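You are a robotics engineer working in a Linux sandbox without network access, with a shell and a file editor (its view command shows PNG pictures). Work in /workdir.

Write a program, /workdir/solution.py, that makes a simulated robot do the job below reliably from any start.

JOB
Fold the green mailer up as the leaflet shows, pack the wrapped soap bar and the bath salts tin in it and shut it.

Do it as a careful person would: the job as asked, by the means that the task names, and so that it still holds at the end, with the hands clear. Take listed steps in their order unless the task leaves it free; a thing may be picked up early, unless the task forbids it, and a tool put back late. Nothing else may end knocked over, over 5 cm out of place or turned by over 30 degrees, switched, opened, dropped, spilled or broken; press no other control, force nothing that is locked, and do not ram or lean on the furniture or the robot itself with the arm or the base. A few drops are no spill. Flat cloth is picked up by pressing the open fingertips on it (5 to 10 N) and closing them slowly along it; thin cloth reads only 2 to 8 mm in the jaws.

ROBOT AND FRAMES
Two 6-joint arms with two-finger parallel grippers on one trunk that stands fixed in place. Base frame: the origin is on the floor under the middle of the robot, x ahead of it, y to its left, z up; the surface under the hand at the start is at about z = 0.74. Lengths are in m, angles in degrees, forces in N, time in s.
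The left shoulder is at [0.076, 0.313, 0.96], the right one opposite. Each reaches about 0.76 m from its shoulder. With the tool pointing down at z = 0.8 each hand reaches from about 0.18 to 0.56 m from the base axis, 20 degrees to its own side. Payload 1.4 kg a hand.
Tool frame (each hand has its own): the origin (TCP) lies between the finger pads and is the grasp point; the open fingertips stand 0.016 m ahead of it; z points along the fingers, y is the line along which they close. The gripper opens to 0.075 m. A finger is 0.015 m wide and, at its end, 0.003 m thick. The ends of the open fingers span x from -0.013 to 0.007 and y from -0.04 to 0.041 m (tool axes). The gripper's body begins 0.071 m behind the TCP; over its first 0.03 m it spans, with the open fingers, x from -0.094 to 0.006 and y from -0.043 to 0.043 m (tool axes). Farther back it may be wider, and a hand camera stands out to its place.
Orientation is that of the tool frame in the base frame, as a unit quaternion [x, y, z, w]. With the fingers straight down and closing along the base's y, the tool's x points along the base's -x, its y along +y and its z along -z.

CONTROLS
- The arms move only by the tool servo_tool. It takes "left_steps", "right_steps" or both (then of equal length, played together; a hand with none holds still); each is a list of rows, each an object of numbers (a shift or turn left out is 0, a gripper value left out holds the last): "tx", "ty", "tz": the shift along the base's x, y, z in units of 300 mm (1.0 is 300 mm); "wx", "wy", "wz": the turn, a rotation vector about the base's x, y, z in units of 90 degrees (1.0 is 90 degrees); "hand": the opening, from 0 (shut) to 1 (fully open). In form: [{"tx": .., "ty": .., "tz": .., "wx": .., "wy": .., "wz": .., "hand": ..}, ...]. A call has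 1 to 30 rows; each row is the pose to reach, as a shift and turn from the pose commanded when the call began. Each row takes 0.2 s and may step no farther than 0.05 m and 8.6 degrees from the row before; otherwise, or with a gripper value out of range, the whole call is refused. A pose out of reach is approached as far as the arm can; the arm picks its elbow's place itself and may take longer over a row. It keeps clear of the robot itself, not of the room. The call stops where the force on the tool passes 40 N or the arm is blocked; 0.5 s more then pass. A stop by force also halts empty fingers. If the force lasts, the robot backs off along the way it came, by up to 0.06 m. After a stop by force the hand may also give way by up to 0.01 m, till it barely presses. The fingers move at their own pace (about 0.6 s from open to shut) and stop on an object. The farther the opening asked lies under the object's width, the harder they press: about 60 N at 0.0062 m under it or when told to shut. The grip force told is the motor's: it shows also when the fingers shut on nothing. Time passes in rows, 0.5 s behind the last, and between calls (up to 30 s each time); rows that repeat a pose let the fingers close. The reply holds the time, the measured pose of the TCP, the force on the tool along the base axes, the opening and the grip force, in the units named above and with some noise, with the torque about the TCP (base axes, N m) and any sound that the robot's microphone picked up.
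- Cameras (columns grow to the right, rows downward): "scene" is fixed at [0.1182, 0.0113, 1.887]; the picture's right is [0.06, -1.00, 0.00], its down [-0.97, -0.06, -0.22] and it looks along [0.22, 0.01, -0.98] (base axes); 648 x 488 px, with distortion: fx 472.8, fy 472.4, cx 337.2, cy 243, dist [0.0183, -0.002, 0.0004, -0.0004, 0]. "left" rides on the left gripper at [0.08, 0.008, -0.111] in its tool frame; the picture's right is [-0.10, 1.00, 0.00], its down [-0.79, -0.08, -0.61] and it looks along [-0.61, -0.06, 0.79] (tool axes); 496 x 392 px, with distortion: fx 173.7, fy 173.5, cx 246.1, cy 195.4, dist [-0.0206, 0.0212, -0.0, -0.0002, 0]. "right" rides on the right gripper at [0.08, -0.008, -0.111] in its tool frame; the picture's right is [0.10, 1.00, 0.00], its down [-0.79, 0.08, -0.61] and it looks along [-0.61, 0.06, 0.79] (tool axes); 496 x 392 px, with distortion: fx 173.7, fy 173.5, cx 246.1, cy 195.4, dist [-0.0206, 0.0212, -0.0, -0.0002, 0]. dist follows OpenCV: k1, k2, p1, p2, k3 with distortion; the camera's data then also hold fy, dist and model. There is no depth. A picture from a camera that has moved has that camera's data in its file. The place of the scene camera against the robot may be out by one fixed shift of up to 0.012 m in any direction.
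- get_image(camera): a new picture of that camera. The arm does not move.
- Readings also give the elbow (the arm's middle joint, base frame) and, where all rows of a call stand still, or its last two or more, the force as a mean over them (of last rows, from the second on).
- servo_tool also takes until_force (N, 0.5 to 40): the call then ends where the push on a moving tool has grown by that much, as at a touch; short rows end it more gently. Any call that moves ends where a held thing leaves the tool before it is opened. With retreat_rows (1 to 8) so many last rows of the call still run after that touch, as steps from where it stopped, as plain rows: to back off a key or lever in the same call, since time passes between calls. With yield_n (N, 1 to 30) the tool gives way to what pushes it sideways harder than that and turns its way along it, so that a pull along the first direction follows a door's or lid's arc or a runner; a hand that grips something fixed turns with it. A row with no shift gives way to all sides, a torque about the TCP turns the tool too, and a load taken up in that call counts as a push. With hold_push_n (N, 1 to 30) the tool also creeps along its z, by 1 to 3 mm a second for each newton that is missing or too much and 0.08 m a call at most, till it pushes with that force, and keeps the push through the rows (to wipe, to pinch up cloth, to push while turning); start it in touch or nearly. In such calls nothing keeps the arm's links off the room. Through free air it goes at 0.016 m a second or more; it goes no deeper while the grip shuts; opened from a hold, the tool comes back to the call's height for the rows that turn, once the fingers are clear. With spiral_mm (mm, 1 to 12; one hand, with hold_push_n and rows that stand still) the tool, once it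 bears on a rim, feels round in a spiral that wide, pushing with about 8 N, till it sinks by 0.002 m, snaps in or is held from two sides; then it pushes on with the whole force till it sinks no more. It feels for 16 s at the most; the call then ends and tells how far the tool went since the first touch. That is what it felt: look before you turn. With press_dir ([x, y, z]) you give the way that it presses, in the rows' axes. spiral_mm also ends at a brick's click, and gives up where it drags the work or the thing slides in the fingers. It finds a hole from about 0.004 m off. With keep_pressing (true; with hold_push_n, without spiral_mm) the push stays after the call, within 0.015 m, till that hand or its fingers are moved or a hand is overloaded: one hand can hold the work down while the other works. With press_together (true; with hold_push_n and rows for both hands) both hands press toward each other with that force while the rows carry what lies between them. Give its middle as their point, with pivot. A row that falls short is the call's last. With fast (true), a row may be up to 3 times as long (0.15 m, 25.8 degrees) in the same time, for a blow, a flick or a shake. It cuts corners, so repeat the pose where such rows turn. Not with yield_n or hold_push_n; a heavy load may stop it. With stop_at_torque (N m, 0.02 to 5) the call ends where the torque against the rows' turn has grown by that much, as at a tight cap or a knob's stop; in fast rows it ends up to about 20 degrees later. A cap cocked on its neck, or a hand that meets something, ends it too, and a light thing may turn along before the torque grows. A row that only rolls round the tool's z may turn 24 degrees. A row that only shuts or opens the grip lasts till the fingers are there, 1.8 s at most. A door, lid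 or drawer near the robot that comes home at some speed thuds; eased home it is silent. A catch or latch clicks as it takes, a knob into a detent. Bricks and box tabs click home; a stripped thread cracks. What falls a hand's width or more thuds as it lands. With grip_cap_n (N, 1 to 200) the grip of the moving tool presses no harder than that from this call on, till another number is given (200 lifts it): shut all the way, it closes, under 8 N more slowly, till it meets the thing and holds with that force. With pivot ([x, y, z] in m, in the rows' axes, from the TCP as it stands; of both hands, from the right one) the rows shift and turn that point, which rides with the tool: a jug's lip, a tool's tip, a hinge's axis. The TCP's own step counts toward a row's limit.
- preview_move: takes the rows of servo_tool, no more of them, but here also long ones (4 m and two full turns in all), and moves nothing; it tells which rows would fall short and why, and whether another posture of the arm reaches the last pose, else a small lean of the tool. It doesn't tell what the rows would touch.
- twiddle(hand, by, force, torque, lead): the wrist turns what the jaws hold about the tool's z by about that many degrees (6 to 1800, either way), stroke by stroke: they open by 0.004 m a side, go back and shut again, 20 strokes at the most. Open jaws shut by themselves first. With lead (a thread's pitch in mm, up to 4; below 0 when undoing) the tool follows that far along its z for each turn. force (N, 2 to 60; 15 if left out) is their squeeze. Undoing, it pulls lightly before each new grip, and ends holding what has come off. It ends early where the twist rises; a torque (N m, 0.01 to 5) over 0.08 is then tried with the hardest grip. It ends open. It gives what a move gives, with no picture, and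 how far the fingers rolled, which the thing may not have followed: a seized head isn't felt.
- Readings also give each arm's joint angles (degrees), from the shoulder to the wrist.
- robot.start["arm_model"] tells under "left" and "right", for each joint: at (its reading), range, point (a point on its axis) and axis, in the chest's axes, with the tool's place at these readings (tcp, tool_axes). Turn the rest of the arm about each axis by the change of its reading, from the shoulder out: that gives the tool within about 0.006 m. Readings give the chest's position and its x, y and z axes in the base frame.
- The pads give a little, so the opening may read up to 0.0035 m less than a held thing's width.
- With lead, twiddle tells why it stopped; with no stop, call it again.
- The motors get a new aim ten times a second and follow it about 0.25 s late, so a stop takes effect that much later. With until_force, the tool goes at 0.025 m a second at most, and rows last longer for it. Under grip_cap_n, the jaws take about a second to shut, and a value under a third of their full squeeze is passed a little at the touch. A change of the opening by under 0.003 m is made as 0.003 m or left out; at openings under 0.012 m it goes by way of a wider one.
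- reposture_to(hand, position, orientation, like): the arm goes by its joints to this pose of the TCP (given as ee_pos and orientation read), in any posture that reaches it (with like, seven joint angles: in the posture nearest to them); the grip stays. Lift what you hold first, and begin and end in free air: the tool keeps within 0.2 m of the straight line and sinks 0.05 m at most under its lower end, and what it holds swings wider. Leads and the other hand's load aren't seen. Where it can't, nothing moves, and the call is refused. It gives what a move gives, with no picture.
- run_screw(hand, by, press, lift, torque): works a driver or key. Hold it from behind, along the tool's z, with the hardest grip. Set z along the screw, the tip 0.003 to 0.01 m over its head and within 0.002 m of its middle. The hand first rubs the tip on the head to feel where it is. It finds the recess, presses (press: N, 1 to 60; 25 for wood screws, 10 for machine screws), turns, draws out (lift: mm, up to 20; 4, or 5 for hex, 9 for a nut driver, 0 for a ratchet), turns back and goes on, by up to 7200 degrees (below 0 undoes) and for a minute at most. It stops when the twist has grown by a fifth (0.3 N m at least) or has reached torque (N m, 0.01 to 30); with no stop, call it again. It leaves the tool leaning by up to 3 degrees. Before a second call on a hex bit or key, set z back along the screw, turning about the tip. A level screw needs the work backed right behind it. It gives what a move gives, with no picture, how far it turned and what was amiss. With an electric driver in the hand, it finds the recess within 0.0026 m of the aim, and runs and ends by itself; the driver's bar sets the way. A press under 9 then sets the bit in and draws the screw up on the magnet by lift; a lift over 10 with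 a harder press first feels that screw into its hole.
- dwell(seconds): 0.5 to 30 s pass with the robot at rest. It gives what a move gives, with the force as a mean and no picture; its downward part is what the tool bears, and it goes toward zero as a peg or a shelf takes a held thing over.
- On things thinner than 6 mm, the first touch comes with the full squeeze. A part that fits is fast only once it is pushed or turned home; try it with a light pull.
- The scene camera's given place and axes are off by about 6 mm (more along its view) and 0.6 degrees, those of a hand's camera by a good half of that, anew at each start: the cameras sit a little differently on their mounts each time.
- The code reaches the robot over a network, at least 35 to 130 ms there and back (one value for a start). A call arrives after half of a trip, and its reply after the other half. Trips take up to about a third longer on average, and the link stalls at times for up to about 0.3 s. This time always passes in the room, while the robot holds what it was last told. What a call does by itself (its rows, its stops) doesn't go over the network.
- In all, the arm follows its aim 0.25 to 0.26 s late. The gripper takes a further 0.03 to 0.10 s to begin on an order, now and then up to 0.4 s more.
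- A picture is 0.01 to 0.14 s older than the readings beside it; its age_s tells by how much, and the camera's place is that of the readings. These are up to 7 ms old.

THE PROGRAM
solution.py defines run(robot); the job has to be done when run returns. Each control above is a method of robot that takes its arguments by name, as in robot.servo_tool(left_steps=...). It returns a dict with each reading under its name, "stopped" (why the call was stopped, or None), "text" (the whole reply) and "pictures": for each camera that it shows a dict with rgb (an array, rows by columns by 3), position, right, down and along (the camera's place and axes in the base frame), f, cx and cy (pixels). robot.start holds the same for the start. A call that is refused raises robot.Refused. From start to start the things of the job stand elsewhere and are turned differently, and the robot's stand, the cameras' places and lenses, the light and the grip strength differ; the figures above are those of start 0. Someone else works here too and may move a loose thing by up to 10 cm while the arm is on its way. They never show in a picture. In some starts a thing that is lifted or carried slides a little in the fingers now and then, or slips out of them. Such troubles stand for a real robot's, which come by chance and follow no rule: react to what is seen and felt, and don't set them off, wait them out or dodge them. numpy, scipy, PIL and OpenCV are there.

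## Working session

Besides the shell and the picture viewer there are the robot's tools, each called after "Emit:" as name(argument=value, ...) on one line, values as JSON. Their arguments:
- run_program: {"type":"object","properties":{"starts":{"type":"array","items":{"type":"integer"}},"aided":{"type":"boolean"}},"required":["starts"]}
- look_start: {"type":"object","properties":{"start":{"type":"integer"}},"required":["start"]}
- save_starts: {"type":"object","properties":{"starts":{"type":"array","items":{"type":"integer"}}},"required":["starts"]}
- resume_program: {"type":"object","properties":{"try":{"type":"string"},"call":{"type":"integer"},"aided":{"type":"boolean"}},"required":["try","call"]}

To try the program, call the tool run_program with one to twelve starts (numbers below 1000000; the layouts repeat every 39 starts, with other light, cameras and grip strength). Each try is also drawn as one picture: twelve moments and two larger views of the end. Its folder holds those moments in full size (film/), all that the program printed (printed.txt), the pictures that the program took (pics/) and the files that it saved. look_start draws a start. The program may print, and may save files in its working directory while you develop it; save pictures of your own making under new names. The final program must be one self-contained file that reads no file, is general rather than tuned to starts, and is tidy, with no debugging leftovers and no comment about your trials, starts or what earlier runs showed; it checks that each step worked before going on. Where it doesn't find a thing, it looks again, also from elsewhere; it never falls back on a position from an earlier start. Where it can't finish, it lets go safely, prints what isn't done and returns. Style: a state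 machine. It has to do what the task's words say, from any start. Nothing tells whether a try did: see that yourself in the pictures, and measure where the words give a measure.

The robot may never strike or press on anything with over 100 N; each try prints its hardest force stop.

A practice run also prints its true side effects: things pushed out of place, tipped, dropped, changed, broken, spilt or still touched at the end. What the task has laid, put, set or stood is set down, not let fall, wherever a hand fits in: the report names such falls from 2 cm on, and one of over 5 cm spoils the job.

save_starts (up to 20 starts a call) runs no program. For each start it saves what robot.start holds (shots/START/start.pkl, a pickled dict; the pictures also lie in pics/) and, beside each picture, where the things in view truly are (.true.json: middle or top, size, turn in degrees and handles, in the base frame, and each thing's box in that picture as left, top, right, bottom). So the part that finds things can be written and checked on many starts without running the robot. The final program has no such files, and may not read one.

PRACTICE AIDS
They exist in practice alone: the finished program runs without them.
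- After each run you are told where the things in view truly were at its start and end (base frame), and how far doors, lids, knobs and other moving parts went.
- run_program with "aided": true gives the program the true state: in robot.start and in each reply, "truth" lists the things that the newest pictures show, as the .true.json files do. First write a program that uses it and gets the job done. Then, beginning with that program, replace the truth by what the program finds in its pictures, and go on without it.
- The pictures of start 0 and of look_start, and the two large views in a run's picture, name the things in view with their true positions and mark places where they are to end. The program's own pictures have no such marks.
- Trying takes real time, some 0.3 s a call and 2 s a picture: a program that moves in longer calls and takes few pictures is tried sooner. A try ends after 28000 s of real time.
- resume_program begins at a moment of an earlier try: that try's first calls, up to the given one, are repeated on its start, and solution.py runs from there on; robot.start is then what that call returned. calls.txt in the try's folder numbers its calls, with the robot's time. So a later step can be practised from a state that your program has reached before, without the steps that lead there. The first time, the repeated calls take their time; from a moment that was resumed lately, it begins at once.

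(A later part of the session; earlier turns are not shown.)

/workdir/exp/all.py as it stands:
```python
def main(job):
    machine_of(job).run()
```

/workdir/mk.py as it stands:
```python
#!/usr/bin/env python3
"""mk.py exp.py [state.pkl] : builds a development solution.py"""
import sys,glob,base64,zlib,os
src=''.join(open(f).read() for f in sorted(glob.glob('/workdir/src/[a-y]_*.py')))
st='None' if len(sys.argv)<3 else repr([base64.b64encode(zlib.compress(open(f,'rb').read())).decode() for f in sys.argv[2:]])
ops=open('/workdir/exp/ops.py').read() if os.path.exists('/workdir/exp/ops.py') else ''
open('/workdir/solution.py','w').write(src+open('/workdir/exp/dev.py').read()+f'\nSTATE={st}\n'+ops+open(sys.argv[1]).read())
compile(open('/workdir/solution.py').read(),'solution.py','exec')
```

```bash
cd /workdir && cp -r src old/src_148 && ./mk.py exp/all.py
```

```text
(no output)
```

Emit:
run_program(starts=[56,75,70,65,44,46,76,72], aided=true)

```text
start 56: the program ran to its end; ended at 1216 s after 554 calls; force stops 3, the hardest at 40 N; side effects: none; picture: runs/148_start56/film.png
truly, at the start (base frame, m): green mailer middle [0.36, 0.052, 0.741], turned -53.0 degrees; wrapped soap bar middle [0.572, 0.207, 0.751], turned 84.0 degrees; green mailer inside top [0.363, 0.054, 0.742], turned -53.0 degrees; bath salts tin middle [0.404, -0.291, 0.749], turned -59.0 degrees; green mailer front wall middle [0.291, -0.001, 0.741], turned to -0.0 degrees (shut 90.0, open 0.0); green mailer right front ear middle [0.36, -0.09, 0.741], turned to -0.0 degrees (shut 90.0, open 0.0); green mailer left front ear middle [0.223, 0.09, 0.741], turned to -0.0 degrees (shut 90.0, open 0.0); green mailer right outer wall middle [0.433, -0.046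, 0.741], turned to -0.0 degrees (shut 90.0, open 0.0); green mailer right wall top middle [0.453, -0.072, 0.741], turned to 0.0 degrees (shut 90.0, open 0.0); green mailer right inner wall middle [0.473, -0.099, 0.741], turned to 0.0 degrees (shut 90.0, open 0.0); green mailer left outer wall middle [0.286, 0.149, 0.741], turned to -0.0 degrees (shut 90.0, open 0.0); green mailer back wall middle [0.429, 0.104, 0.741], turned to -0.0 degrees (shut 90.0, open 0.0); green mailer left wall top middle [0.266, 0.175, 0.741], turned to 0.0 degrees (shut 90.0, open 0.0); green mailer right back ear middle [0.496, 0.013, 0.741], turned to 0.0 degrees (shut 90.0, open 0.0); green mailer left lid wing middle [0.435, 0.241, 0.741], turned to 0.0 degrees (shut 90.0, open 0.0); green mailer left inner wall middle [0.246, 0.202, 0.741], turned to 0.0 degrees (shut 90.0, open 0.0)
truly, at the end (base frame, m): green mailer left wall top middle [0.398, 0.091, 0.803], turned to 88.6 degrees (shut 90.0, open 0.0); green mailer left outer wall middle [0.398, 0.093, 0.772], turned to 89.6 degrees (shut 90.0, open 0.0); green mailer left inner wall middle [0.398, 0.088, 0.773], turned to 91.1 degrees (shut 90.0, open 0.0); green mailer right wall top middle [0.403, -0.086, 0.803], turned to 95.0 degrees (shut 90.0, open 0.0); green mailer right outer wall middle [0.403, -0.089, 0.772], turned to 89.6 degrees (shut 90.0, open 0.0); green mailer right inner wall middle [0.403, -0.084, 0.772], turned to 84.3 degrees (shut 90.0, open 0.0); green mailer lid middle [0.401, 0.002, 0.801], turned to 91.5 degrees (shut 90.0, open 0.0); green mailer front wall middle [0.344, 0.001, 0.772], turned to 89.4 degrees (shut 90.0, open 0.0); leaflet middle [0.687, -0.421, 0.873], turned -75.0 degrees
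truly, parts that move: green mailer front wall turns from 90 (shut) to 0 (open) degrees: -0 at the start, -0 to 150.8 on the way, 89.4 at the end; green mailer right front ear turns from 90 (shut) to 0 (open) degrees: -0 at the start, -30.1 to 172 on the way, 89.5 at the end; green mailer left front ear turns from 90 (shut) to 0 (open) degrees: -0 at the start, -30.1 to 162.2 on the way, 89.5 at the end; green mailer right outer wall turns from 90 (shut) to 0 (open) degrees: -0 at the start, -0.1 to 90.4 on the way, 89.6 at the end; green mailer right wall top turns from 90 (shut) to 0 (open) degrees: 0 at the start, -0.5 to 101.4 on the way, 95 at the end; green mailer right inner wall turns from 90 (shut) to 0 (open) degrees: 0 at the start, 0 to 108.2 on the way, 84.3 at the end; green mailer left outer wall turns from 90 (shut) to 0 (open) degrees: -0 at the start, -0.1 to 90.4 on the way, 89.6 at the end; green mailer back wall turns from 90 (shut) to 0 (open) degrees: -0 at the start, -0 to 161.9 on the way, 91.2 at the end
Done: the mailer is folded, packed and shut.

start 75: the program ran to its end; ended at 1068 s after 489 calls; force stops 1, the hardest at 40 N; side effects: none; picture: runs/148_start75/film.png
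truly, at the start (base frame, m): green mailer middle [0.323, -0.104, 0.741], turned -109.0 degrees; wrapped soap bar middle [0.538, 0.234, 0.749], turned 141.0 degrees; green mailer inside top [0.326, -0.105, 0.742], turned -109.0 degrees; bath salts tin middle [0.377, -0.318, 0.749], turned 87.0 degrees; green mailer right outer wall middle [0.282, -0.219, 0.741], turned to -0.0 degrees (shut 90.0, open 0.0); green mailer right back ear middle [0.366, -0.239, 0.741], turned to 0.0 degrees (shut 90.0, open 0.0); green mailer right wall top middle [0.271, -0.25, 0.741], turned to 0.0 degrees (shut 90.0, open 0.0); green mailer right inner wall middle [0.261, -0.281, 0.741], turned to 0.0 degrees (shut 90.0, open 0.0); green mailer right front ear middle [0.205, -0.182, 0.741], turned to -0.0 degrees (shut 90.0, open 0.0); green mailer back wall middle [0.405, -0.132, 0.741], turned to -0.0 degrees (shut 90.0, open 0.0); green mailer right lid wing middle [0.452, -0.261, 0.741], turned to 0.0 degrees (shut 90.0, open 0.0); green mailer front wall middle [0.241, -0.075, 0.741], turned to 0.0 degrees (shut 90.0, open 0.0); green mailer lid middle [0.486, -0.161, 0.741], turned to -0.0 degrees (shut 90.0, open 0.0); green mailer left back ear middle [0.441, -0.025, 0.741], turned to 0.0 degrees (shut 90.0, open 0.0); green mailer tuck flap middle [0.564, -0.188, 0.741], turned to -0.0 degrees (shut 90.0, open 0.0); green mailer left outer wall middle [0.363, 0.012, 0.741], turned to -0.0 degrees (shut 90.0, open 0.0)
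truly, at the end (base frame, m): green mailer middle [0.419, 0.016, 0.741], turned -87.0 degrees; green mailer left wall top middle [0.415, 0.104, 0.803], turned to 89.4 degrees (shut 90.0, open 0.0); green mailer left outer wall middle [0.415, 0.107, 0.772], turned to 89.6 degrees (shut 90.0, open 0.0); green mailer left inner wall middle [0.415, 0.102, 0.773], turned to 90.4 degrees (shut 90.0, open 0.0); green mailer right wall top middle [0.423, -0.073, 0.803], turned to 89.7 degrees (shut 90.0, open 0.0); green mailer right outer wall middle [0.423, -0.075, 0.772], turned to 89.6 degrees (shut 90.0, open 0.0); green mailer right inner wall middle [0.423, -0.07, 0.773], turned to 89.9 degrees (shut 90.0, open 0.0); leaflet middle [0.646, -0.393, 0.873], turned -109.0 degrees; green mailer front wall middle [0.363, 0.013, 0.772], turned to 89.4 degrees (shut 90.0, open 0.0); green mailer lid middle [0.419, 0.016, 0.801], turned to 91.5 degrees (shut 90.0, open 0.0); green mailer back wall middle [0.475, 0.019, 0.772], turned to 90.7 degrees (shut 90.0, open 0.0)
truly, parts that move: green mailer right outer wall turns from 90 (shut) to 0 (open) degrees: -0 at the start, -0.1 to 90.4 on the way, 89.6 at the end; green mailer right back ear turns from 90 (shut) to 0 (open) degrees: 0 at the start, -75.5 to 153.8 on the way, 89.5 at the end; green mailer right wall top turns from 90 (shut) to 0 (open) degrees: 0 at the start, -0.5 to 101.4 on the way, 89.7 at the end; green mailer right inner wall turns from 90 (shut) to 0 (open) degrees: 0 at the start, -0.1 to 107.6 on the way, 89.9 at the end; green mailer right front ear turns from 90 (shut) to 0 (open) degrees: -0 at the start, -27.7 to 165.2 on the way, 89.5 at the end; green mailer back wall turns from 90 (shut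) to 0 (open) degrees: -0 at the start, -0 to 162.5 on the way, 90.7 at the end; green mailer right lid wing turns from 90 (shut) to 0 (open) degrees: 0 at the start, 0 to 164.5 on the way, 96.9 at the end; green mailer front wall turns from 90 (shut) to 0 (open) degrees: 0 at the start, 0 to 150.2 on the way, 89.4 at the end
Done: the mailer is folded, packed and shut.

start 70: the program ran to its end; ended at 1182 s after 540 calls; force stops 0; side effects: none; picture: runs/148_start70/film.png
truly, at the start (base frame, m): green mailer middle [0.464, 0.068, 0.741], turned -102.0 degrees; wrapped soap bar middle [0.444, 0.356, 0.749], turned -81.0 degrees; green mailer inside top [0.468, 0.067, 0.742], turned -102.0 degrees; bath salts tin middle [0.59, -0.28, 0.749], turned 82.0 degrees; green mailer right front ear middle [0.357, -0.025, 0.741], turned to -0.0 degrees (shut 90.0, open 0.0); green mailer right inner wall middle [0.425, -0.116, 0.741], turned to 0.0 degrees (shut 90.0, open 0.0); green mailer right wall top middle [0.432, -0.084, 0.741], turned to 0.0 degrees (shut 90.0, open 0.0); green mailer right outer wall middle [0.439, -0.051, 0.741], turned to -0.0 degrees (shut 90.0, open 0.0); green mailer front wall middle [0.379, 0.086, 0.741], turned to 0.0 degrees (shut 90.0, open 0.0); green mailer right back ear middle [0.524, -0.06, 0.741], turned to 0.0 degrees (shut 90.0, open 0.0); green mailer back wall middle [0.549, 0.05, 0.741], turned to -0.0 degrees (shut 90.0, open 0.0); green mailer right lid wing middle [0.613, -0.072, 0.741], turned to 0.0 degrees (shut 90.0, open 0.0); green mailer left front ear middle [0.404, 0.196, 0.741], turned to -0.0 degrees (shut 90.0, open 0.0); green mailer left outer wall middle [0.489, 0.187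, 0.741], turned to -0.0 degrees (shut 90.0, open 0.0); green mailer lid middle [0.633, 0.032, 0.741], turned to -0.0 degrees (shut 90.0, open 0.0); green mailer left inner wall middle [0.503, 0.252, 0.741], turned to 0.0 degrees (shut 90.0, open 0.0)
truly, at the end (base frame, m): green mailer left wall top middle [0.36, 0.117, 0.803], turned to 90.0 degrees (shut 90.0, open 0.0); green mailer left lid wing middle [0.356, 0.108, 0.795], turned to 95.0 degrees (shut 90.0, open 0.0); green mailer left outer wall middle [0.36, 0.119, 0.772], turned to 89.6 degrees (shut 90.0, open 0.0); green mailer right wall top middle [0.381, -0.059, 0.803], turned to 88.3 degrees (shut 90.0, open 0.0); green mailer right lid wing middle [0.375, -0.052, 0.795], turned to 93.4 degrees (shut 90.0, open 0.0); green mailer right outer wall middle [0.381, -0.061, 0.772], turned to 89.6 degrees (shut 90.0, open 0.0); green mailer right inner wall middle [0.381, -0.056, 0.773], turned to 91.0 degrees (shut 90.0, open 0.0); green mailer tuck flap middle [0.318, 0.023, 0.804], turned to 101.3 degrees (shut 90.0, open 0.0); green mailer lid middle [0.373, 0.029, 0.817], turned to 74.1 degrees (shut 90.0, open 0.0); green mailer front wall middle [0.314, 0.022, 0.772], turned to 89.4 degrees (shut 90.0, open 0.0)
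truly, parts that move: green mailer right front ear turns from 90 (shut) to 0 (open) degrees: -0 at the start, -36.9 to 162.3 on the way, 89.5 at the end; green mailer right inner wall turns from 90 (shut) to 0 (open) degrees: 0 at the start, 0 to 107.9 on the way, 91 at the end; green mailer right wall top turns from 90 (shut) to 0 (open) degrees: 0 at the start, -1 to 90.5 on the way, 88.3 at the end; green mailer right outer wall turns from 90 (shut) to 0 (open) degrees: -0 at the start, -0.1 to 90.4 on the way, 89.6 at the end; green mailer front wall turns from 90 (shut) to 0 (open) degrees: 0 at the start, 0 to 152.2 on the way, 89.4 at the end; green mailer right back ear turns from 90 (shut) to 0 (open) degrees: 0 at the start, -81.1 to 147.8 on the way, 89.5 at the end; green mailer back wall turns from 90 (shut) to 0 (open) degrees: -0 at the start, -0.1 to 164.5 on the way, 91.2 at the end; green mailer right lid wing turns from 90 (shut) to 0 (open) degrees: 0 at the start, 0 to 158.7 on the way, 93.4 at the end
Done: the mailer is folded, packed and shut.

start 65: the program ran to its end; ended at 1197 s after 547 calls; force stops 0; side effects: none; picture: runs/148_start65/film.png
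truly, at the start (base frame, m): green mailer middle [0.391, -0.011, 0.741], turned 45.0 degrees; wrapped soap bar middle [0.526, 0.312, 0.749], turned -106.0 degrees; green mailer inside top [0.388, -0.008, 0.742], turned 45.0 degrees; bath salts tin middle [0.466, -0.251, 0.749], turned 74.0 degrees; green mailer lid middle [0.268, 0.111, 0.741], turned to -0.0 degrees (shut 90.0, open 0.0); green mailer back wall middle [0.329, 0.051, 0.741], turned to -0.0 degrees (shut 90.0, open 0.0); green mailer right lid wing middle [0.342, 0.187, 0.741], turned to 0.0 degrees (shut 90.0, open 0.0); green mailer right back ear middle [0.41, 0.13, 0.741], turned to 0.0 degrees (shut 90.0, open 0.0); green mailer tuck flap middle [0.21, 0.17, 0.741], turned to -0.0 degrees (shut 90.0, open 0.0); green mailer left lid wing middle [0.193, 0.037, 0.741], turned to 0.0 degrees (shut 90.0, open 0.0); green mailer left back ear middle [0.25, -0.03, 0.741], turned to 0.0 degrees (shut 90.0, open 0.0); green mailer right outer wall middle [0.477, 0.076, 0.741], turned to -0.0 degrees (shut 90.0, open 0.0); green mailer right wall top middle [0.5, 0.099, 0.741], turned to 0.0 degrees (shut 90.0, open 0.0); green mailer left outer wall middle [0.305, -0.097, 0.741], turned to -0.0 degrees (shut 90.0, open 0.0); green mailer right inner wall middle [0.524, 0.123, 0.741], turned to 0.0 degrees (shut 90.0, open 0.0); green mailer front wall middle [0.452, -0.072, 0.741], turned to 0.0 degrees (shut 90.0, open 0.0)
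truly, at the end (base frame, m): green mailer left wall top middle [0.401, 0.108, 0.803], turned to 88.2 degrees (shut 90.0, open 0.0); green mailer left outer wall middle [0.401, 0.11, 0.772], turned to 89.6 degrees (shut 90.0, open 0.0); green mailer left inner wall middle [0.402, 0.105, 0.773], turned to 91.6 degrees (shut 90.0, open 0.0); green mailer right wall top middle [0.404, -0.069, 0.803], turned to 87.6 degrees (shut 90.0, open 0.0); green mailer right outer wall middle [0.404, -0.072, 0.772], turned to 89.6 degrees (shut 90.0, open 0.0); green mailer right inner wall middle [0.404, -0.067, 0.773], turned to 91.7 degrees (shut 90.0, open 0.0); green mailer front wall middle [0.346, 0.019, 0.772], turned to 89.3 degrees (shut 90.0, open 0.0); green mailer lid middle [0.403, 0.019, 0.801], turned to 91.5 degrees (shut 90.0, open 0.0); green mailer back wall middle [0.458, 0.02, 0.772], turned to 90.7 degrees (shut 90.0, open 0.0)
truly, parts that move: green mailer lid turns from 90 (shut) to 0 (open) degrees: -0 at the start, -67.1 to 91.5 on the way, 91.5 at the end; green mailer back wall turns from 90 (shut) to 0 (open) degrees: -0 at the start, -0.1 to 163 on the way, 90.7 at the end; green mailer right lid wing turns from 90 (shut) to 0 (open) degrees: 0 at the start, 0 to 155.4 on the way, 91.5 at the end; green mailer right back ear turns from 90 (shut) to 0 (open) degrees: 0 at the start, -76.8 to 145.9 on the way, 89.5 at the end; green mailer tuck flap turns from 90 (shut) to 0 (open) degrees: -0 at the start, -1 to 111.5 on the way, 88.1 at the end; green mailer left lid wing turns from 90 (shut) to 0 (open) degrees: 0 at the start, 0 to 162 on the way, 95.4 at the end; green mailer left back ear turns from 90 (shut) to 0 (open) degrees: 0 at the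 start, -76.8 to 157.5 on the way, 89.5 at the end; green mailer right outer wall turns from 90 (shut) to 0 (open) degrees: -0 at the start, -0.1 to 90.4 on the way, 89.6 at the end
Done: the mailer is folded, packed and shut.

start 44: the program ran to its end; ended at 1242 s after 574 calls; force stops 3, the hardest at 40 N; side effects: none; picture: runs/148_start44/film.png
truly, at the start (base frame, m): green mailer middle [0.339, 0.135, 0.741], turned -120.0 degrees; wrapped soap bar middle [0.478, 0.261, 0.751], turned 83.0 degrees; green mailer inside top [0.343, 0.133, 0.742], turned -120.0 degrees; bath salts tin middle [0.578, -0.073, 0.749], turned -6.0 degrees; green mailer left front ear middle [0.321, 0.276, 0.741], turned to -0.0 degrees (shut 90.0, open 0.0); green mailer left outer wall middle [0.4, 0.241, 0.741], turned to -0.0 degrees (shut 90.0, open 0.0); leaflet middle [0.626, -0.365, 0.873], turned -77.0 degrees; green mailer left wall top middle [0.416, 0.27, 0.741], turned to 0.0 degrees (shut 90.0, open 0.0); green mailer left inner wall middle [0.433, 0.298, 0.741], turned to -0.0 degrees (shut 90.0, open 0.0); green mailer front wall middle [0.264, 0.178, 0.741], turned to -0.0 degrees (shut 90.0, open 0.0); green mailer left back ear middle [0.47, 0.191, 0.741], turned to 0.0 degrees (shut 90.0, open 0.0); green mailer back wall middle [0.415, 0.092, 0.741], turned to 0.0 degrees (shut 90.0, open 0.0); green mailer right front ear middle [0.209, 0.079, 0.741], turned to -0.0 degrees (shut 90.0, open 0.0); green mailer right outer wall middle [0.279, 0.029, 0.741], turned to -0.0 degrees (shut 90.0, open 0.0); green mailer left lid wing middle [0.543, 0.14, 0.741], turned to 0.0 degrees (shut 90.0, open 0.0); green mailer right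 wall top middle [0.262, 0.0, 0.741], turned to -0.0 degrees (shut 90.0, open 0.0)
truly, at the end (base frame, m): green mailer left wall top middle [0.416, 0.097, 0.803], turned to 88.7 degrees (shut 90.0, open 0.0); green mailer left outer wall middle [0.416, 0.099, 0.772], turned to 89.6 degrees (shut 90.0, open 0.0); green mailer left inner wall middle [0.416, 0.094, 0.773], turned to 91.0 degrees (shut 90.0, open 0.0); green mailer right wall top middle [0.431, -0.08, 0.803], turned to 88.3 degrees (shut 90.0, open 0.0); green mailer right outer wall middle [0.431, -0.082, 0.772], turned to 89.6 degrees (shut 90.0, open 0.0); green mailer right inner wall middle [0.431, -0.077, 0.773], turned to 91.1 degrees (shut 90.0, open 0.0); green mailer lid middle [0.424, 0.009, 0.801], turned to 91.5 degrees (shut 90.0, open 0.0); green mailer front wall middle [0.367, 0.004, 0.772], turned to 89.4 degrees (shut 90.0, open 0.0); green mailer tuck flap middle [0.369, 0.004, 0.771], turned to 88.1 degrees (shut 90.0, open 0.0); leaflet middle [0.653, -0.449, 0.873], turned -75.0 degrees
truly, parts that move: green mailer left front ear turns from 90 (shut) to 0 (open) degrees: -0 at the start, -54.4 to 161.7 on the way, 89.5 at the end; green mailer left outer wall turns from 90 (shut) to 0 (open) degrees: -0 at the start, -0.1 to 90.4 on the way, 89.6 at the end; green mailer left wall top turns from 90 (shut) to 0 (open) degrees: 0 at the start, -0.9 to 101.2 on the way, 88.7 at the end; green mailer left inner wall turns from 90 (shut) to 0 (open) degrees: -0 at the start, -0 to 107.7 on the way, 91 at the end; green mailer front wall turns from 90 (shut) to 0 (open) degrees: -0 at the start, -0 to 157.8 on the way, 89.4 at the end; green mailer left back ear turns from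 90 (shut) to 0 (open) degrees: 0 at the start, -79 to 158.7 on the way, 89.5 at the end; green mailer back wall turns from 90 (shut) to 0 (open) degrees: 0 at the start, 0 to 163.7 on the way, 90.7 at the end; green mailer right front ear turns from 90 (shut) to 0 (open) degrees: -0 at the start, -60.1 to 157.8 on the way, 89.5 at the end
Done: the mailer is folded, packed and shut.

start 46: the program ran to its end; ended at 1297 s after 598 calls; force stops 3, the hardest at 40 N; side effects: none; picture: runs/148_start46/film.png
truly, at the start (base frame, m): green mailer middle [0.335, -0.051, 0.741], turned -94.0 degrees; wrapped soap bar middle [0.412, 0.268, 0.749], turned 13.0 degrees; green mailer inside top [0.339, -0.052, 0.742], turned -94.0 degrees; bath salts tin middle [0.269, -0.34, 0.749], turned 152.0 degrees; green mailer left front ear middle [0.257, 0.067, 0.741], turned to -0.0 degrees (shut 90.0, open 0.0); green mailer left outer wall middle [0.343, 0.07, 0.741], turned to -0.0 degrees (shut 90.0, open 0.0); green mailer front wall middle [0.249, -0.046, 0.741], turned to 0.0 degrees (shut 90.0, open 0.0); green mailer left wall top middle [0.345, 0.104, 0.741], turned to 0.0 degrees (shut 90.0, open 0.0); green mailer left inner wall middle [0.347, 0.136, 0.741], turned to 0.0 degrees (shut 90.0, open 0.0); green mailer right outer wall middle [0.328, -0.173, 0.741], turned to -0.0 degrees (shut 90.0, open 0.0); green mailer right front ear middle [0.243, -0.159, 0.741], turned to -0.0 degrees (shut 90.0, open 0.0); green mailer right wall top middle [0.326, -0.206, 0.741], turned to 0.0 degrees (shut 90.0, open 0.0); green mailer right inner wall middle [0.324, -0.239, 0.741], turned to 0.0 degrees (shut 90.0, open 0.0); green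 mailer left back ear middle [0.428, 0.056, 0.741], turned to 0.0 degrees (shut 90.0, open 0.0); green mailer right back ear middle [0.414, -0.17, 0.741], turned to 0.0 degrees (shut 90.0, open 0.0); green mailer back wall middle [0.422, -0.057, 0.741], turned to -0.0 degrees (shut 90.0, open 0.0)
truly, at the end (base frame, m): green mailer left wall top middle [0.4, 0.11, 0.803], turned to 88.5 degrees (shut 90.0, open 0.0); green mailer left outer wall middle [0.4, 0.112, 0.772], turned to 89.6 degrees (shut 90.0, open 0.0); green mailer left inner wall middle [0.4, 0.107, 0.773], turned to 90.8 degrees (shut 90.0, open 0.0); leaflet middle [0.596, -0.407, 0.873], turned -103.0 degrees; green mailer right wall top middle [0.401, -0.068, 0.803], turned to 88.6 degrees (shut 90.0, open 0.0); green mailer right outer wall middle [0.401, -0.07, 0.772], turned to 89.6 degrees (shut 90.0, open 0.0); green mailer right inner wall middle [0.401, -0.065, 0.773], turned to 90.7 degrees (shut 90.0, open 0.0); green mailer front wall middle [0.344, 0.021, 0.772], turned to 89.4 degrees (shut 90.0, open 0.0); green mailer lid middle [0.401, 0.021, 0.801], turned to 91.5 degrees (shut 90.0, open 0.0)
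truly, parts that move: green mailer left front ear turns from 90 (shut) to 0 (open) degrees: -0 at the start, -22.1 to 160.8 on the way, 89.5 at the end; green mailer left outer wall turns from 90 (shut) to 0 (open) degrees: -0 at the start, -0.1 to 90.4 on the way, 89.6 at the end; green mailer front wall turns from 90 (shut) to 0 (open) degrees: 0 at the start, 0 to 147.1 on the way, 89.4 at the end; green mailer left wall top turns from 90 (shut) to 0 (open) degrees: 0 at the start, -0.9 to 101.6 on the way, 88.5 at the end; green mailer left inner wall turns from 90 (shut) to 0 (open) degrees: 0 at the start, -0.1 to 106.9 on the way, 90.8 at the end; green mailer right outer wall turns from 90 (shut) to 0 (open) degrees: -0 at the start, -0.1 to 90.4 on the way, 89.6 at the end; green mailer right front ear turns from 90 (shut) to 0 (open) degrees: -0 at the start, -22.1 to 167.4 on the way, 89.5 at the end; green mailer right wall top turns from 90 (shut) to 0 (open) degrees: 0 at the start, -0.5 to 93.4 on the way, 88.6 at the end
Done: the mailer is folded, packed and shut.

start 76: the program ran to its end; ended at 1409 s after 645 calls; force stops 0; side effects: none; picture: runs/148_start76/film.png
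truly, at the start (base frame, m): green mailer middle [0.328, 0.162, 0.741], turned -67.0 degrees; wrapped soap bar middle [0.417, 0.332, 0.751], turned 1.0 degrees; green mailer inside top [0.331, 0.164, 0.742], turned -67.0 degrees; bath salts tin middle [0.39, -0.189, 0.749], turned -39.0 degrees; green mailer right front ear middle [0.294, 0.024, 0.741], turned to -0.0 degrees (shut 90.0, open 0.0); green mailer right wall top middle [0.389, 0.019, 0.741], turned to -0.0 degrees (shut 90.0, open 0.0); green mailer right outer wall middle [0.376, 0.05, 0.741], turned to -0.0 degrees (shut 90.0, open 0.0); green mailer right inner wall middle [0.402, -0.011, 0.741], turned to -0.0 degrees (shut 90.0, open 0.0); green mailer front wall middle [0.248, 0.128, 0.741], turned to 0.0 degrees (shut 90.0, open 0.0); green mailer right back ear middle [0.451, 0.092, 0.741], turned to 0.0 degrees (shut 90.0, open 0.0); green mailer left inner wall middle [0.253, 0.335, 0.741], turned to -0.0 degrees (shut 90.0, open 0.0); green mailer back wall middle [0.408, 0.196, 0.741], turned to -0.0 degrees (shut 90.0, open 0.0); green mailer left front ear middle [0.205, 0.232, 0.741], turned to -0.0 degrees (shut 90.0, open 0.0); green mailer left wall top middle [0.266, 0.305, 0.741], turned to -0.0 degrees (shut 90.0, open 0.0); green mailer left outer wall middle [0.28, 0.274, 0.741], turned to 0.0 degrees (shut 90.0, open 0.0); green mailer left back ear middle [0.361, 0.3, 0.741], turned to -0.0 degrees (shut 90.0, open 0.0)
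truly, at the end (base frame, m): green mailer left wall top middle [0.406, 0.1, 0.803], turned to 90.5 degrees (shut 90.0, open 0.0); green mailer left outer wall middle [0.405, 0.102, 0.772], turned to 89.6 degrees (shut 90.0, open 0.0); green mailer left inner wall middle [0.406, 0.097, 0.772], turned to 89.0 degrees (shut 90.0, open 0.0); green mailer right wall top middle [0.416, -0.077, 0.803], turned to 89.3 degrees (shut 90.0, open 0.0); green mailer right outer wall middle [0.416, -0.079, 0.772], turned to 89.6 degrees (shut 90.0, open 0.0); leaflet middle [0.611, -0.263, 0.873], turned -108.0 degrees; green mailer right inner wall middle [0.416, -0.074, 0.773], turned to 90.2 degrees (shut 90.0, open 0.0); green mailer lid middle [0.411, 0.012, 0.801], turned to 91.5 degrees (shut 90.0, open 0.0); green mailer front wall middle [0.355, 0.008, 0.772], turned to 89.3 degrees (shut 90.0, open 0.0)
truly, parts that move: green mailer right front ear turns from 90 (shut) to 0 (open) degrees: -0 at the start, -33.5 to 163.7 on the way, 89.5 at the end; green mailer right wall top turns from 90 (shut) to 0 (open) degrees: -0 at the start, -0.6 to 101.4 on the way, 89.3 at the end; green mailer right outer wall turns from 90 (shut) to 0 (open) degrees: -0 at the start, -0.1 to 90.4 on the way, 89.6 at the end; green mailer right inner wall turns from 90 (shut) to 0 (open) degrees: -0 at the start, -0.1 to 107.3 on the way, 90.2 at the end; green mailer front wall turns from 90 (shut) to 0 (open) degrees: 0 at the start, 0 to 151.5 on the way, 89.3 at the end; green mailer right back ear turns from 90 (shut) to 0 (open) degrees: 0 at the start, -80.6 to 152.3 on the way, 89.5 at the end; green mailer left inner wall turns from 90 (shut) to 0 (open) degrees: -0 at the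 start, -0 to 108.3 on the way, 89 at the end; green mailer back wall turns from 90 (shut) to 0 (open) degrees: -0 at the start, -0.1 to 164.4 on the way, 90.7 at the end
Done: the mailer is folded, packed and shut.

start 72: the program ran to its end; ended at 1255 s after 595 calls; force stops 2, the hardest at 40 N; side effects: none; picture: runs/148_start72/film.png
truly, at the start (base frame, m): green mailer middle [0.356, -0.064, 0.741], turned -97.0 degrees; wrapped soap bar middle [0.706, -0.015, 0.749], turned -44.0 degrees; green mailer inside top [0.36, -0.065, 0.742], turned -97.0 degrees; bath salts tin middle [0.427, -0.374, 0.749], turned -123.0 degrees; green mailer right inner wall middle [0.334, -0.251, 0.741], turned to 0.0 degrees (shut 90.0, open 0.0); green mailer right wall top middle [0.338, -0.219, 0.741], turned to 0.0 degrees (shut 90.0, open 0.0); green mailer right outer wall middle [0.342, -0.186, 0.741], turned to -0.0 degrees (shut 90.0, open 0.0); green mailer right back ear middle [0.428, -0.187, 0.741], turned to 0.0 degrees (shut 90.0, open 0.0); green mailer right front ear middle [0.258, -0.167, 0.741], turned to -0.0 degrees (shut 90.0, open 0.0); green mailer right lid wing middle [0.517, -0.19, 0.741], turned to 0.0 degrees (shut 90.0, open 0.0); green mailer back wall middle [0.443, -0.075, 0.741], turned to -0.0 degrees (shut 90.0, open 0.0); green mailer front wall middle [0.27, -0.054, 0.741], turned to 0.0 degrees (shut 90.0, open 0.0); green mailer lid middle [0.528, -0.085, 0.741], turned to -0.0 degrees (shut 90.0, open 0.0); green mailer tuck flap middle [0.61, -0.094, 0.741], turned to -0.0 degrees (shut 90.0, open 0.0); green mailer left inner wall middle [0.379, 0.122, 0.741], turned to 0.0 degrees (shut 90.0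, open 0.0); green mailer left back ear middle [0.455, 0.038, 0.741], turned to 0.0 degrees (shut 90.0, open 0.0)
truly, at the end (base frame, m): green mailer left wall top middle [0.392, 0.115, 0.803], turned to 88.7 degrees (shut 90.0, open 0.0); green mailer left outer wall middle [0.392, 0.117, 0.772], turned to 89.6 degrees (shut 90.0, open 0.0); green mailer left inner wall middle [0.392, 0.112, 0.773], turned to 91.1 degrees (shut 90.0, open 0.0); green mailer right wall top middle [0.416, -0.061, 0.803], turned to 88.8 degrees (shut 90.0, open 0.0); green mailer right outer wall middle [0.416, -0.063, 0.772], turned to 89.6 degrees (shut 90.0, open 0.0); green mailer right lid wing middle [0.415, -0.053, 0.778], turned to 93.8 degrees (shut 90.0, open 0.0); green mailer lid middle [0.404, 0.027, 0.801], turned to 91.5 degrees (shut 90.0, open 0.0); green mailer front wall middle [0.348, 0.02, 0.772], turned to 89.4 degrees (shut 90.0, open 0.0); green mailer back wall middle [0.459, 0.035, 0.772], turned to 90.7 degrees (shut 90.0, open 0.0)
truly, parts that move: green mailer right inner wall turns from 90 (shut) to 0 (open) degrees: 0 at the start, 0 to 107.8 on the way, 90.5 at the end; green mailer right wall top turns from 90 (shut) to 0 (open) degrees: 0 at the start, -0.4 to 101.1 on the way, 88.8 at the end; green mailer right outer wall turns from 90 (shut) to 0 (open) degrees: -0 at the start, -0.1 to 90.4 on the way, 89.6 at the end; green mailer right back ear turns from 90 (shut) to 0 (open) degrees: 0 at the start, -80.7 to 151.7 on the way, 89.5 at the end; green mailer right front ear turns from 90 (shut) to 0 (open) degrees: -0 at the start, -27.7 to 161.4 on the way, 89.5 at the end; green mailer right lid wing turns from 90 (shut) to 0 (open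) degrees: 0 at the start, 0 to 159.1 on the way, 93.8 at the end; green mailer back wall turns from 90 (shut) to 0 (open) degrees: -0 at the start, -0 to 164.3 on the way, 90.7 at the end; green mailer front wall turns from 90 (shut) to 0 (open) degrees: 0 at the start, 0 to 150.1 on the way, 89.4 at the end
Done: the mailer is folded, packed and shut.
```

```bash
cd /workdir && cp old/final_139.py solution.py; ./odd 148; tail -22 runs/148_start70/log.txt | cut -c1-260; cat src/j_lid.py
```

```text
== runs/148_start44 Done: the mailer is folded, packed and shut.
lift the front wall 2;
   [343] harder 16 right box [ 99.  -13.3  53.8] err [-6.8 -4.8 -1.9] [-0.5  2.  -0.4] F [0.4, 0.9, 11.4] w 0.
   [344] harder 19 right box [100.1 -13.8  46.7] err [-7.5 -5.8 -9. ] [-1.1  1.5 -0.5] F [3.3, 5.2, 10.3] w 0.
   TEXT 347 stopped in row 4 (left hand) 40 N 
   TEXT 388 stopped in row 4 (right hand) 40 N 
   TEXT 396 stopped in row 8 (right hand) 40 N 
== runs/148_start46 Done: the mailer is folded, packed and shut.
lift the front wall 2;lift the front wall 3;fold the left ears in 2;lift the left flap 2;
   TEXT 101 stopped in row 9 (left hand) 40 N 
   TEXT 422 stopped in row 4 (right hand) 40 N 
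   TEXT 428 stopped in row 2 (right hand) 40 N 
== runs/148_start56 Done: the mailer is folded, packed and shut.
lift the front wall 2;lift the front wall 3;
   TEXT 324 stopped in row 4 (left hand) 40 N 
   TEXT 366 stopped in row 4 (right hand) 40 N 
   TEXT 372 stopped in row 4 (right hand) 40 N 
== runs/148_start65 Done: the mailer is folded, packed and shut.
lift the front wall 2;lift the lid's wing 2;
== runs/148_start70 Done: the mailer is folded, packed and shut.
lift the front wall 2;fold the left ears in 2;lift the left flap 2;
   [316] harder 16 right box [ 98.6 -13.2  57.4] err [-6.2 -5.1  1.7] [ 0.2  1.9 -0. ] F [-3.0, -1.2, 18.7] w 
   [317] harder 19 right box [103.1 -20.2  34.9] err [-13.4  -9.3 -20.8] [-2.6  3.4 -0.2] F [2.4, 6.6, 7.8] w 
== runs/148_start72 Done: the mailer is folded, packed and shut.
lift the front wall 2;lift the front wall 3;pack the soap 2;pack the soap 3;
   TEXT 336 stopped in row 7 (left hand) 40 N 
   TEXT 379 stopped in row 3 (right hand) 40 N 
TROUBLE the soap is not in the fingers
   TEXT 507 stopped in row 8 (left hand): the held thing left the tool; the commanded pose is now the measured
TROUBLE the soap is not in the fingers
== runs/148_start75 Done: the mailer is folded, packed and shut.

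   TEXT 290 stopped in row 9 (left hand) 40 N 
== runs/148_start76 Done: the mailer is folded, packed and shut.
lift the front wall 2;lift the front wall 3;lift the front wall 4;lift the front wall 5;pack the soap 2;pack the tin 2;
TROUBLE the soap is not in the fingers
   TEXT 573 stopped in row 12 (right hand): the held thing left the tool; the commanded pose is now the measur
TROUBLE the tin is not in the fingers
STEP pack the tin 1
SAVED call 490 t=1053.1 
hover tin 0.79 [ 0.0015 -0.0015  0.      0.      0.      0.    ]
[499] SEE 0.69 1.3s at [0.392 0.022] -82.5 off [-0.4 -1.2 -0.5] err [ 2.1  0.6 -0.4] tilt 0 lid=-37(+6) tuck=69(+11) wingR=104(+11) wingL=103
packed tin 0.46 [ 0.0235  0.0027 -0.001 ]
[506] SEE 0.78 1.5s at [0.393 0.023] -82.0 off [0.4 1.2 0.5] err [2.4 1.8 0.1] tilt 0 lid=-37(+6) tuck=69 wingR=105(+12) wingL=107(+12)
STEP crease the lid 1
SAVED call 506 t=1081.2 
   [508] behind left tip [0.5368 0.0136 0.8557] box [ 29.  141.4 114.7] err [-1.8 -1.3 -0.5] [-0.2  0.1 -0.4] F [-0.8, 0.4, 0.9] w 0.0
   [509] 52 left tip [ 0.3932 -0.0033  0.8568] box [ 25.9  -3.1 115.8] err [ 3.   2.6 -2.6] [ 0.4 -0.4  0.4] F [5.0, -1.2, -0.1] w 0.0
   [510] alone left tip [ 0.3933 -0.0035  0.8567] box [ 26.1  -3.  115.7] err [ 3.1  2.4 -2.7] [ 0.6 -0.6  0.4] F [4.5, -1.1, 0.3] w 0.0
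   [511] 74 left tip [ 0.3839 -0.0051  0.8288] box [ 26.3 -12.5  87.8] err [5.  2.4 0.2] [-0.1 -1.1  0.6] F [0.2, 1.2, 2.8] w 0.0
[520] SEE 0.91 5.3s at [0.389 0.022] -83.7 off [-3.6 -0.9 -1.6] err [-0.1  0.8  0.5] tilt 0 lid*=41(+1) tuck=57(-1) wingR=100(+7) wingL=102(+7)
STEP shut the lid 1
SAVED call 520 t=1119.2 
   [523] at tuck right tip [0.3556 0.0168 0.901 ] box [  1.3 -33.8 160. ] err [ 0.1 -1.3 -2.9] [-0.3  0.3  0.3] F [-1.8, -3.3, -0.5] w 0.0462
   [524] bent right tip [0.3734 0.0181 0.8528] box [  1.9 -16.  111.8] err [ 0.2 -1.9 -0.3] [-0.2  0.3 -0.6] F [-2.3, -0.3, 2.8] w 0.0465
   [525] entered right tip [0.3737 0.0189 0.8241] box [  1.2 -15.6  83.1] err [10.1 -0.1  3. ] [ 0.2 -2.3 -0.6] F [-4.3, -2.1, 2.3] w 0.0459
   [527] opened right tip [0.3509 0.0136 0.8131] box [  3.9 -38.9  72.1] err [ 4.9 -3.4  1.9] [-0.2 -0.5 -0.5] F [5.1, 1.5, 3.4] w 0.0719
   [528] down right tip [0.3505 0.0192 0.8045] box [ -1.7 -38.6  63.5] err [6.4 2.4 8.2] [ 1.  -1.1 -0.7] F [0.0, -0.9, 10.8] w 0.0723
[539] SEE 0.73 7.3s at [0.372 0.019] -84.4 off [-17.1  -3.2  -0.7] err [ 0.9  1.2 -0.2] tilt 0 lid*=89(+15) tuck*=88(-13) wingR=101(+7) wingL=103(+8)
SAVED call 540 t=1182.3 end


    # ------------------------------------------------------------ the lid's flaps

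    def on_tuck(self, lid, tuck, grip, out=0.0, askew=0.0, **more):
        """The key at which the left hand has the tuck flap's left end between its fingers."""
        box, slant = self.box.folded(lid=lid, tuck=tuck), 15
        R = box.panels['tuck'].R @ ry(askew) @ aim((cos(slant), -sin(slant), 0), (0, -1, 0))
        return Key(box.at(-58, 249, 0, 'tuck') - R[:, 2] * out / 1000, R, grip, **more)

    def fold_tuck(self, end=112):
        """Takes the tuck flap by its end and rolls it over."""
        self.steady(RIGHT)
        lid, tuck, key = self.box.angles['lid'], self.box.angles['tuck'], self.on_tuck
        self.go(LEFT, [key(lid + 12, tuck - 12, 0.06, 90, 22), key(lid + 4, tuck, 0.06, 45, 18),
                       key(lid + 4, tuck, 0.06, 0, 8, speed=0.06), key(lid + 5, tuck, 0.03)])
        self.go(LEFT, key(lid + 5, tuck, 0.0, wait=5), squeeze=40)
        self.peek(LEFT, 'tuck gripped')
        self.check_board(LEFT, 'tuck flap')
        self.go(LEFT, [key(np.interp(a, (60, end), (lid + 5, 66 - end)), a, 0.0) for a in steps(tuck, end, 10)],
                speed=0.08)
        self.peek(LEFT, 'tuck over')
        self.rig.wait(2)
        rest = SET * (end - YIELD)
        self.go(LEFT, [key(np.interp(a, (rest, end), (lid, 66 - end)), a, 0.0) for a in steps(end, rest, 10)], speed=0.08)
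        self.go(LEFT, [key(lid, rest, 0.03, wait=2, speed=0.08), key(lid, rest, 0.03, 45, speed=0.08),
                       key(lid + 8, rest, 0.03, 80, 15), self.ready(LEFT)])

    def bend_wing(self, s, end=82):
        """Takes a wing by its edge and rolls it round, which puts no load on the lid's own crease."""
        self.steady(-s)
        back, lid, wing = (self.box.angles[name] for name in ('back', 'lid', 'wing' + LETTER[s]))
        first, rest = max(wing, 20), SET * (end - YIELD)

        def key(wing, grip=0.0, out=12, **more):
            return self.on_wing(s, back, lid, wing, grip, out, **more)

        self.go(s, [key(first, 0.06, 70), key(first, 0.06, speed=0.06), key(first, 0.02, wait=2)])
        self.go(s, key(first, wait=5), squeeze=40)
        self.check_board(s, 'wing')
        self.go(s, [key(a) for a in steps(first, end, 10)], speed=0.08)
        self.peek(s, 'wing bent')
        self.go(s, [*[key(a) for a in steps(end, rest, 10)], key(rest, 0.036, wait=3), key(rest, 0.036, 75)], speed=0.08)
        self.go(s, self.ready(s))

    def at_wing(self, s, out, front, opening, **more):
        """The key at which the foremost fingertip stands this far (mm) out from the wing's crease and before the lid."""
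        box, slant = self.box, 5
        R = box.panels['lid'].R @ ry(-s * 15) @ aim((-s * cos(slant), -sin(slant), 0), (0, -1, 0))
        across = R[:, 1] * np.sign(R[:, 1] @ box.way(0, 0, 1, 'lid'))
        return Key(box.at(s * (82.6 + out), 173, front, 'lid') - across * opening / 2000, R, opening / 1000, **more)

    def fold_wing(self, s, gap=21, hold=6):
        """Sweeps a wing round with one finger, the other passing behind the lid, and pinches it over."""
        self.steady(-s)
        rest = self.box.angles['wing' + LETTER[s]]

        def key(*a, **more):
            return self.at_wing(s, *a, **more)

        def swept(angle):
            radius = np.interp(angle, (55, 100), (35, 42))
            return key(radius * cos(angle) + 1, radius * sin(angle) + np.interp(angle, (40, 55, 75, 100), (0, 5, 3, 0)),
                       np.interp(angle, (30, 75), (10, 56)))

        behind = 35 * sin(rest) - 12
        self.go(s, [key(110, behind + 40, 10), key(85, behind, 10), key(38, behind, 10, speed=0.08)])
        self.go(s, [swept(a) for a in steps(rest, 70, 15)], speed=0.06)
        self.peek(s, 'half')
        self.go(s, [swept(a) for a in steps(70, 105, 15)], speed=0.06)
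        self.peek(s, 'swept')
        self.go(s, [key(-24, 32, 48), key(-31, 22, 34)], speed=0.05, squeeze=20)
        self.peek(s, 'under')
        self.go(s, key(-36, gap - 10, gap, wait=2), speed=0.04)
        self.peek(s, 'pinched')
        self.rig.wait(hold)
        self.go(s, [key(-30, 24, 36), key(-12, 38, 50), key(12, 40, 50), key(70, 50, 50)], speed=0.08)
        self.go(s, self.ready(s))

    # ------------------------------------------------------------ shutting

    def on_lid(self, lid, force, gap=0.0, reach=95, drag=0.0, **more):
        """The key at which the left hand's shut fingers hold the lid at this angle by its outer face."""
        box, R = self.box.folded(lid=lid), self.axes(LEFT, (42, np.interp(lid, (-35, 0), (12, 0)), 0))
        gap += box.pierced('lid', Pose(box.at(28, 118 + reach, 0, 'lid'), R)(FINGERS))
        return Key(box.at(28, 118 + reach, -gap, 'lid'), R, 0.0, force * box.way(0, -drag, 1, 'lid'), **more)

    def crease_lid(self):
        """Swings the lid down, its wings going inside, while the other hand keeps the mailer from sliding."""
        self.unpin()
        lid, stop = self.box.angles['lid'], self.key(RIGHT, 38, -65, 17, (54, 28, 120), push=self.box.way(0, 0.6), speed=0.06)

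        def swing(first, last):
            return [self.on_lid(a, np.interp(a, (lid, 10), (0, 1)), 0, np.interp(a, (0, 85), (98, 75)), np.interp(a, (0, 25), (0, 1)))
                    for a in steps(first, last, 10)]

        behind = self.on_lid(lid, 0, 12)
        self.rig.move(left=[self.key(LEFT, 160, 100, 200, (42, 10, 0)),
                            Key(behind.pose.t + self.box.way(-0.06, 0.01, 0.05), behind.pose.R), behind],
                      right=[self.backed(stop, 0.11), self.backed(stop, 0.03)])
        self.go(RIGHT, stop)
        self.peek(-1, 'behind')
        self.go(LEFT, swing(lid, 52), speed=0.06)
        self.peek(-1, '52')
        self.go(RIGHT, [self.backed(stop, 0.11), self.ready(RIGHT)])
        self.peek(-1, 'alone')
        self.go(LEFT, swing(52, 74), speed=0.06)
        self.peek(-1, '74')
        self.rig.wait(3)
        back = [self.on_lid(a, 0.5, 0, 75) for a in (60, 45, 30, 22)]
        self.go(LEFT, [*back, self.raised(back[-1], 0.05), self.ready(LEFT)], speed=0.08)

    def astride(self, lid, tuck, force, down=0.0, gap=0.0, **more):
        """The key at which the right hand has one fingertip on the tuck flap and the other on or over the lid."""
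        box, opening, lean = self.box.folded(lid=lid, tuck=tuck), 0.046, between(ASTRIDE, lid)
        across = box.way(0, cos(lean[1]), sin(lean[1]))
        reach = ((opening - 0.003) * -across @ box.way(0, 0, 1, 'lid')) / sin(tuck)
        tip = box.at(0, 227.3 + (38 if tuck < 95 else min(42, 1000 * reach)), -1 - gap, 'tuck')
        return Key(tip + across * opening / 2, self.axes(RIGHT, lean), opening,
                   force * box.way(0, 0, 1, 'tuck') - down * UP, **more)

    def over_lid(self, lid, force, opening=0.072, **more):
        """The key at which the rear finger of the open right hand holds the lid down."""
        box, lean = self.box.folded(lid=lid), between(ASTRIDE, lid)
        across = box.way(0, cos(lean[1]), sin(lean[1]))
        return Key(box.at(0, 184, -2, 'lid') - across * opening / 2, self.axes(RIGHT, lean), opening,
                   force * box.way(0, 0, 1, 'lid'), **more)

    def tuck_in(self):
        """Bends the tuck flap in and takes the lid down till the flap has entered behind the front wall."""
        lid, tuck = self.box.angles['lid'], self.box.angles['tuck']
        start = self.astride(lid, tuck, 0, gap=12)
        self.go(RIGHT, [self.backed(start, 0.05), start])
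        self.peek(1, 'at tuck')
        self.go(RIGHT, [self.astride(lid, tuck + 15, 0.8), self.astride(min(lid, 44), 90, 1.6), self.astride(44, 114, 2.2)],
                speed=0.04)
        self.peek(1, 'bent')
        self.go(RIGHT, [self.astride(56, 115, 2.1, 1), self.astride(64, 112, 2, 2), self.astride(70, 109, 2, 3)], speed=0.04)
        self.peek(1, 'entered')
        if self.rig.tip('right').t[2] > self.rig.keys['right'].pose.t[2]:
            self.rig.trim('right', UP[None])
        self.go(RIGHT, [self.over_lid(73, 4, 0.054, wait=1), self.over_lid(75, 3, 0.062, wait=1), self.over_lid(78, 3, wait=1)],
                speed=0.04)
        self.peek(1, 'opened')

    def shut(self):
        """With the left hand as a stop behind the mailer, the right one tucks the flap in and presses the lid home."""
        self.unpin()
        lean, clear = (48, -8, 90), self.key(RIGHT, 150, -70, 160, between(ASTRIDE, 0), 0.046)
        self.go(LEFT, [self.key(LEFT, 140, 110, 100, lean), self.key(LEFT, -45, 112, 40, lean), self.key(LEFT, -55, 108, 8, lean),
                       self.key(LEFT, -55, 85, 4, lean, speed=0.04), self.key(LEFT, -55, 85, 2, lean, push=-6 * UP)])
        self.go(RIGHT, clear)
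        if self.box.angles['lid'] < 70:
            self.tuck_in()
        else:
            over = self.over_lid(self.box.angles['lid'] - 10, 0)
            self.go(RIGHT, [self.raised(over, 0.06), over])
        self.go(RIGHT, [self.over_lid(90, 3), self.over_lid(91, 6)], speed=0.04)
        self.peek(1, 'down')
        self.rig.wait(6)
        eased, lifted = self.let_up(RIGHT)
        self.go(RIGHT, [eased, lifted, self.raised(lifted, 0.11), clear, self.ready(RIGHT)], speed=0.1)
        self.go(LEFT, [*self.let_up(LEFT), self.key(LEFT, -40, 110, 40, lean), self.key(LEFT, 60, 105, 150, lean), self.ready(LEFT)])

    def is_shut(self):
        return self.box.angles['lid'] >= 87 and min(self.box.angles[flap] for flap in ('tuck', 'wingL', 'wingR')) > 70
```

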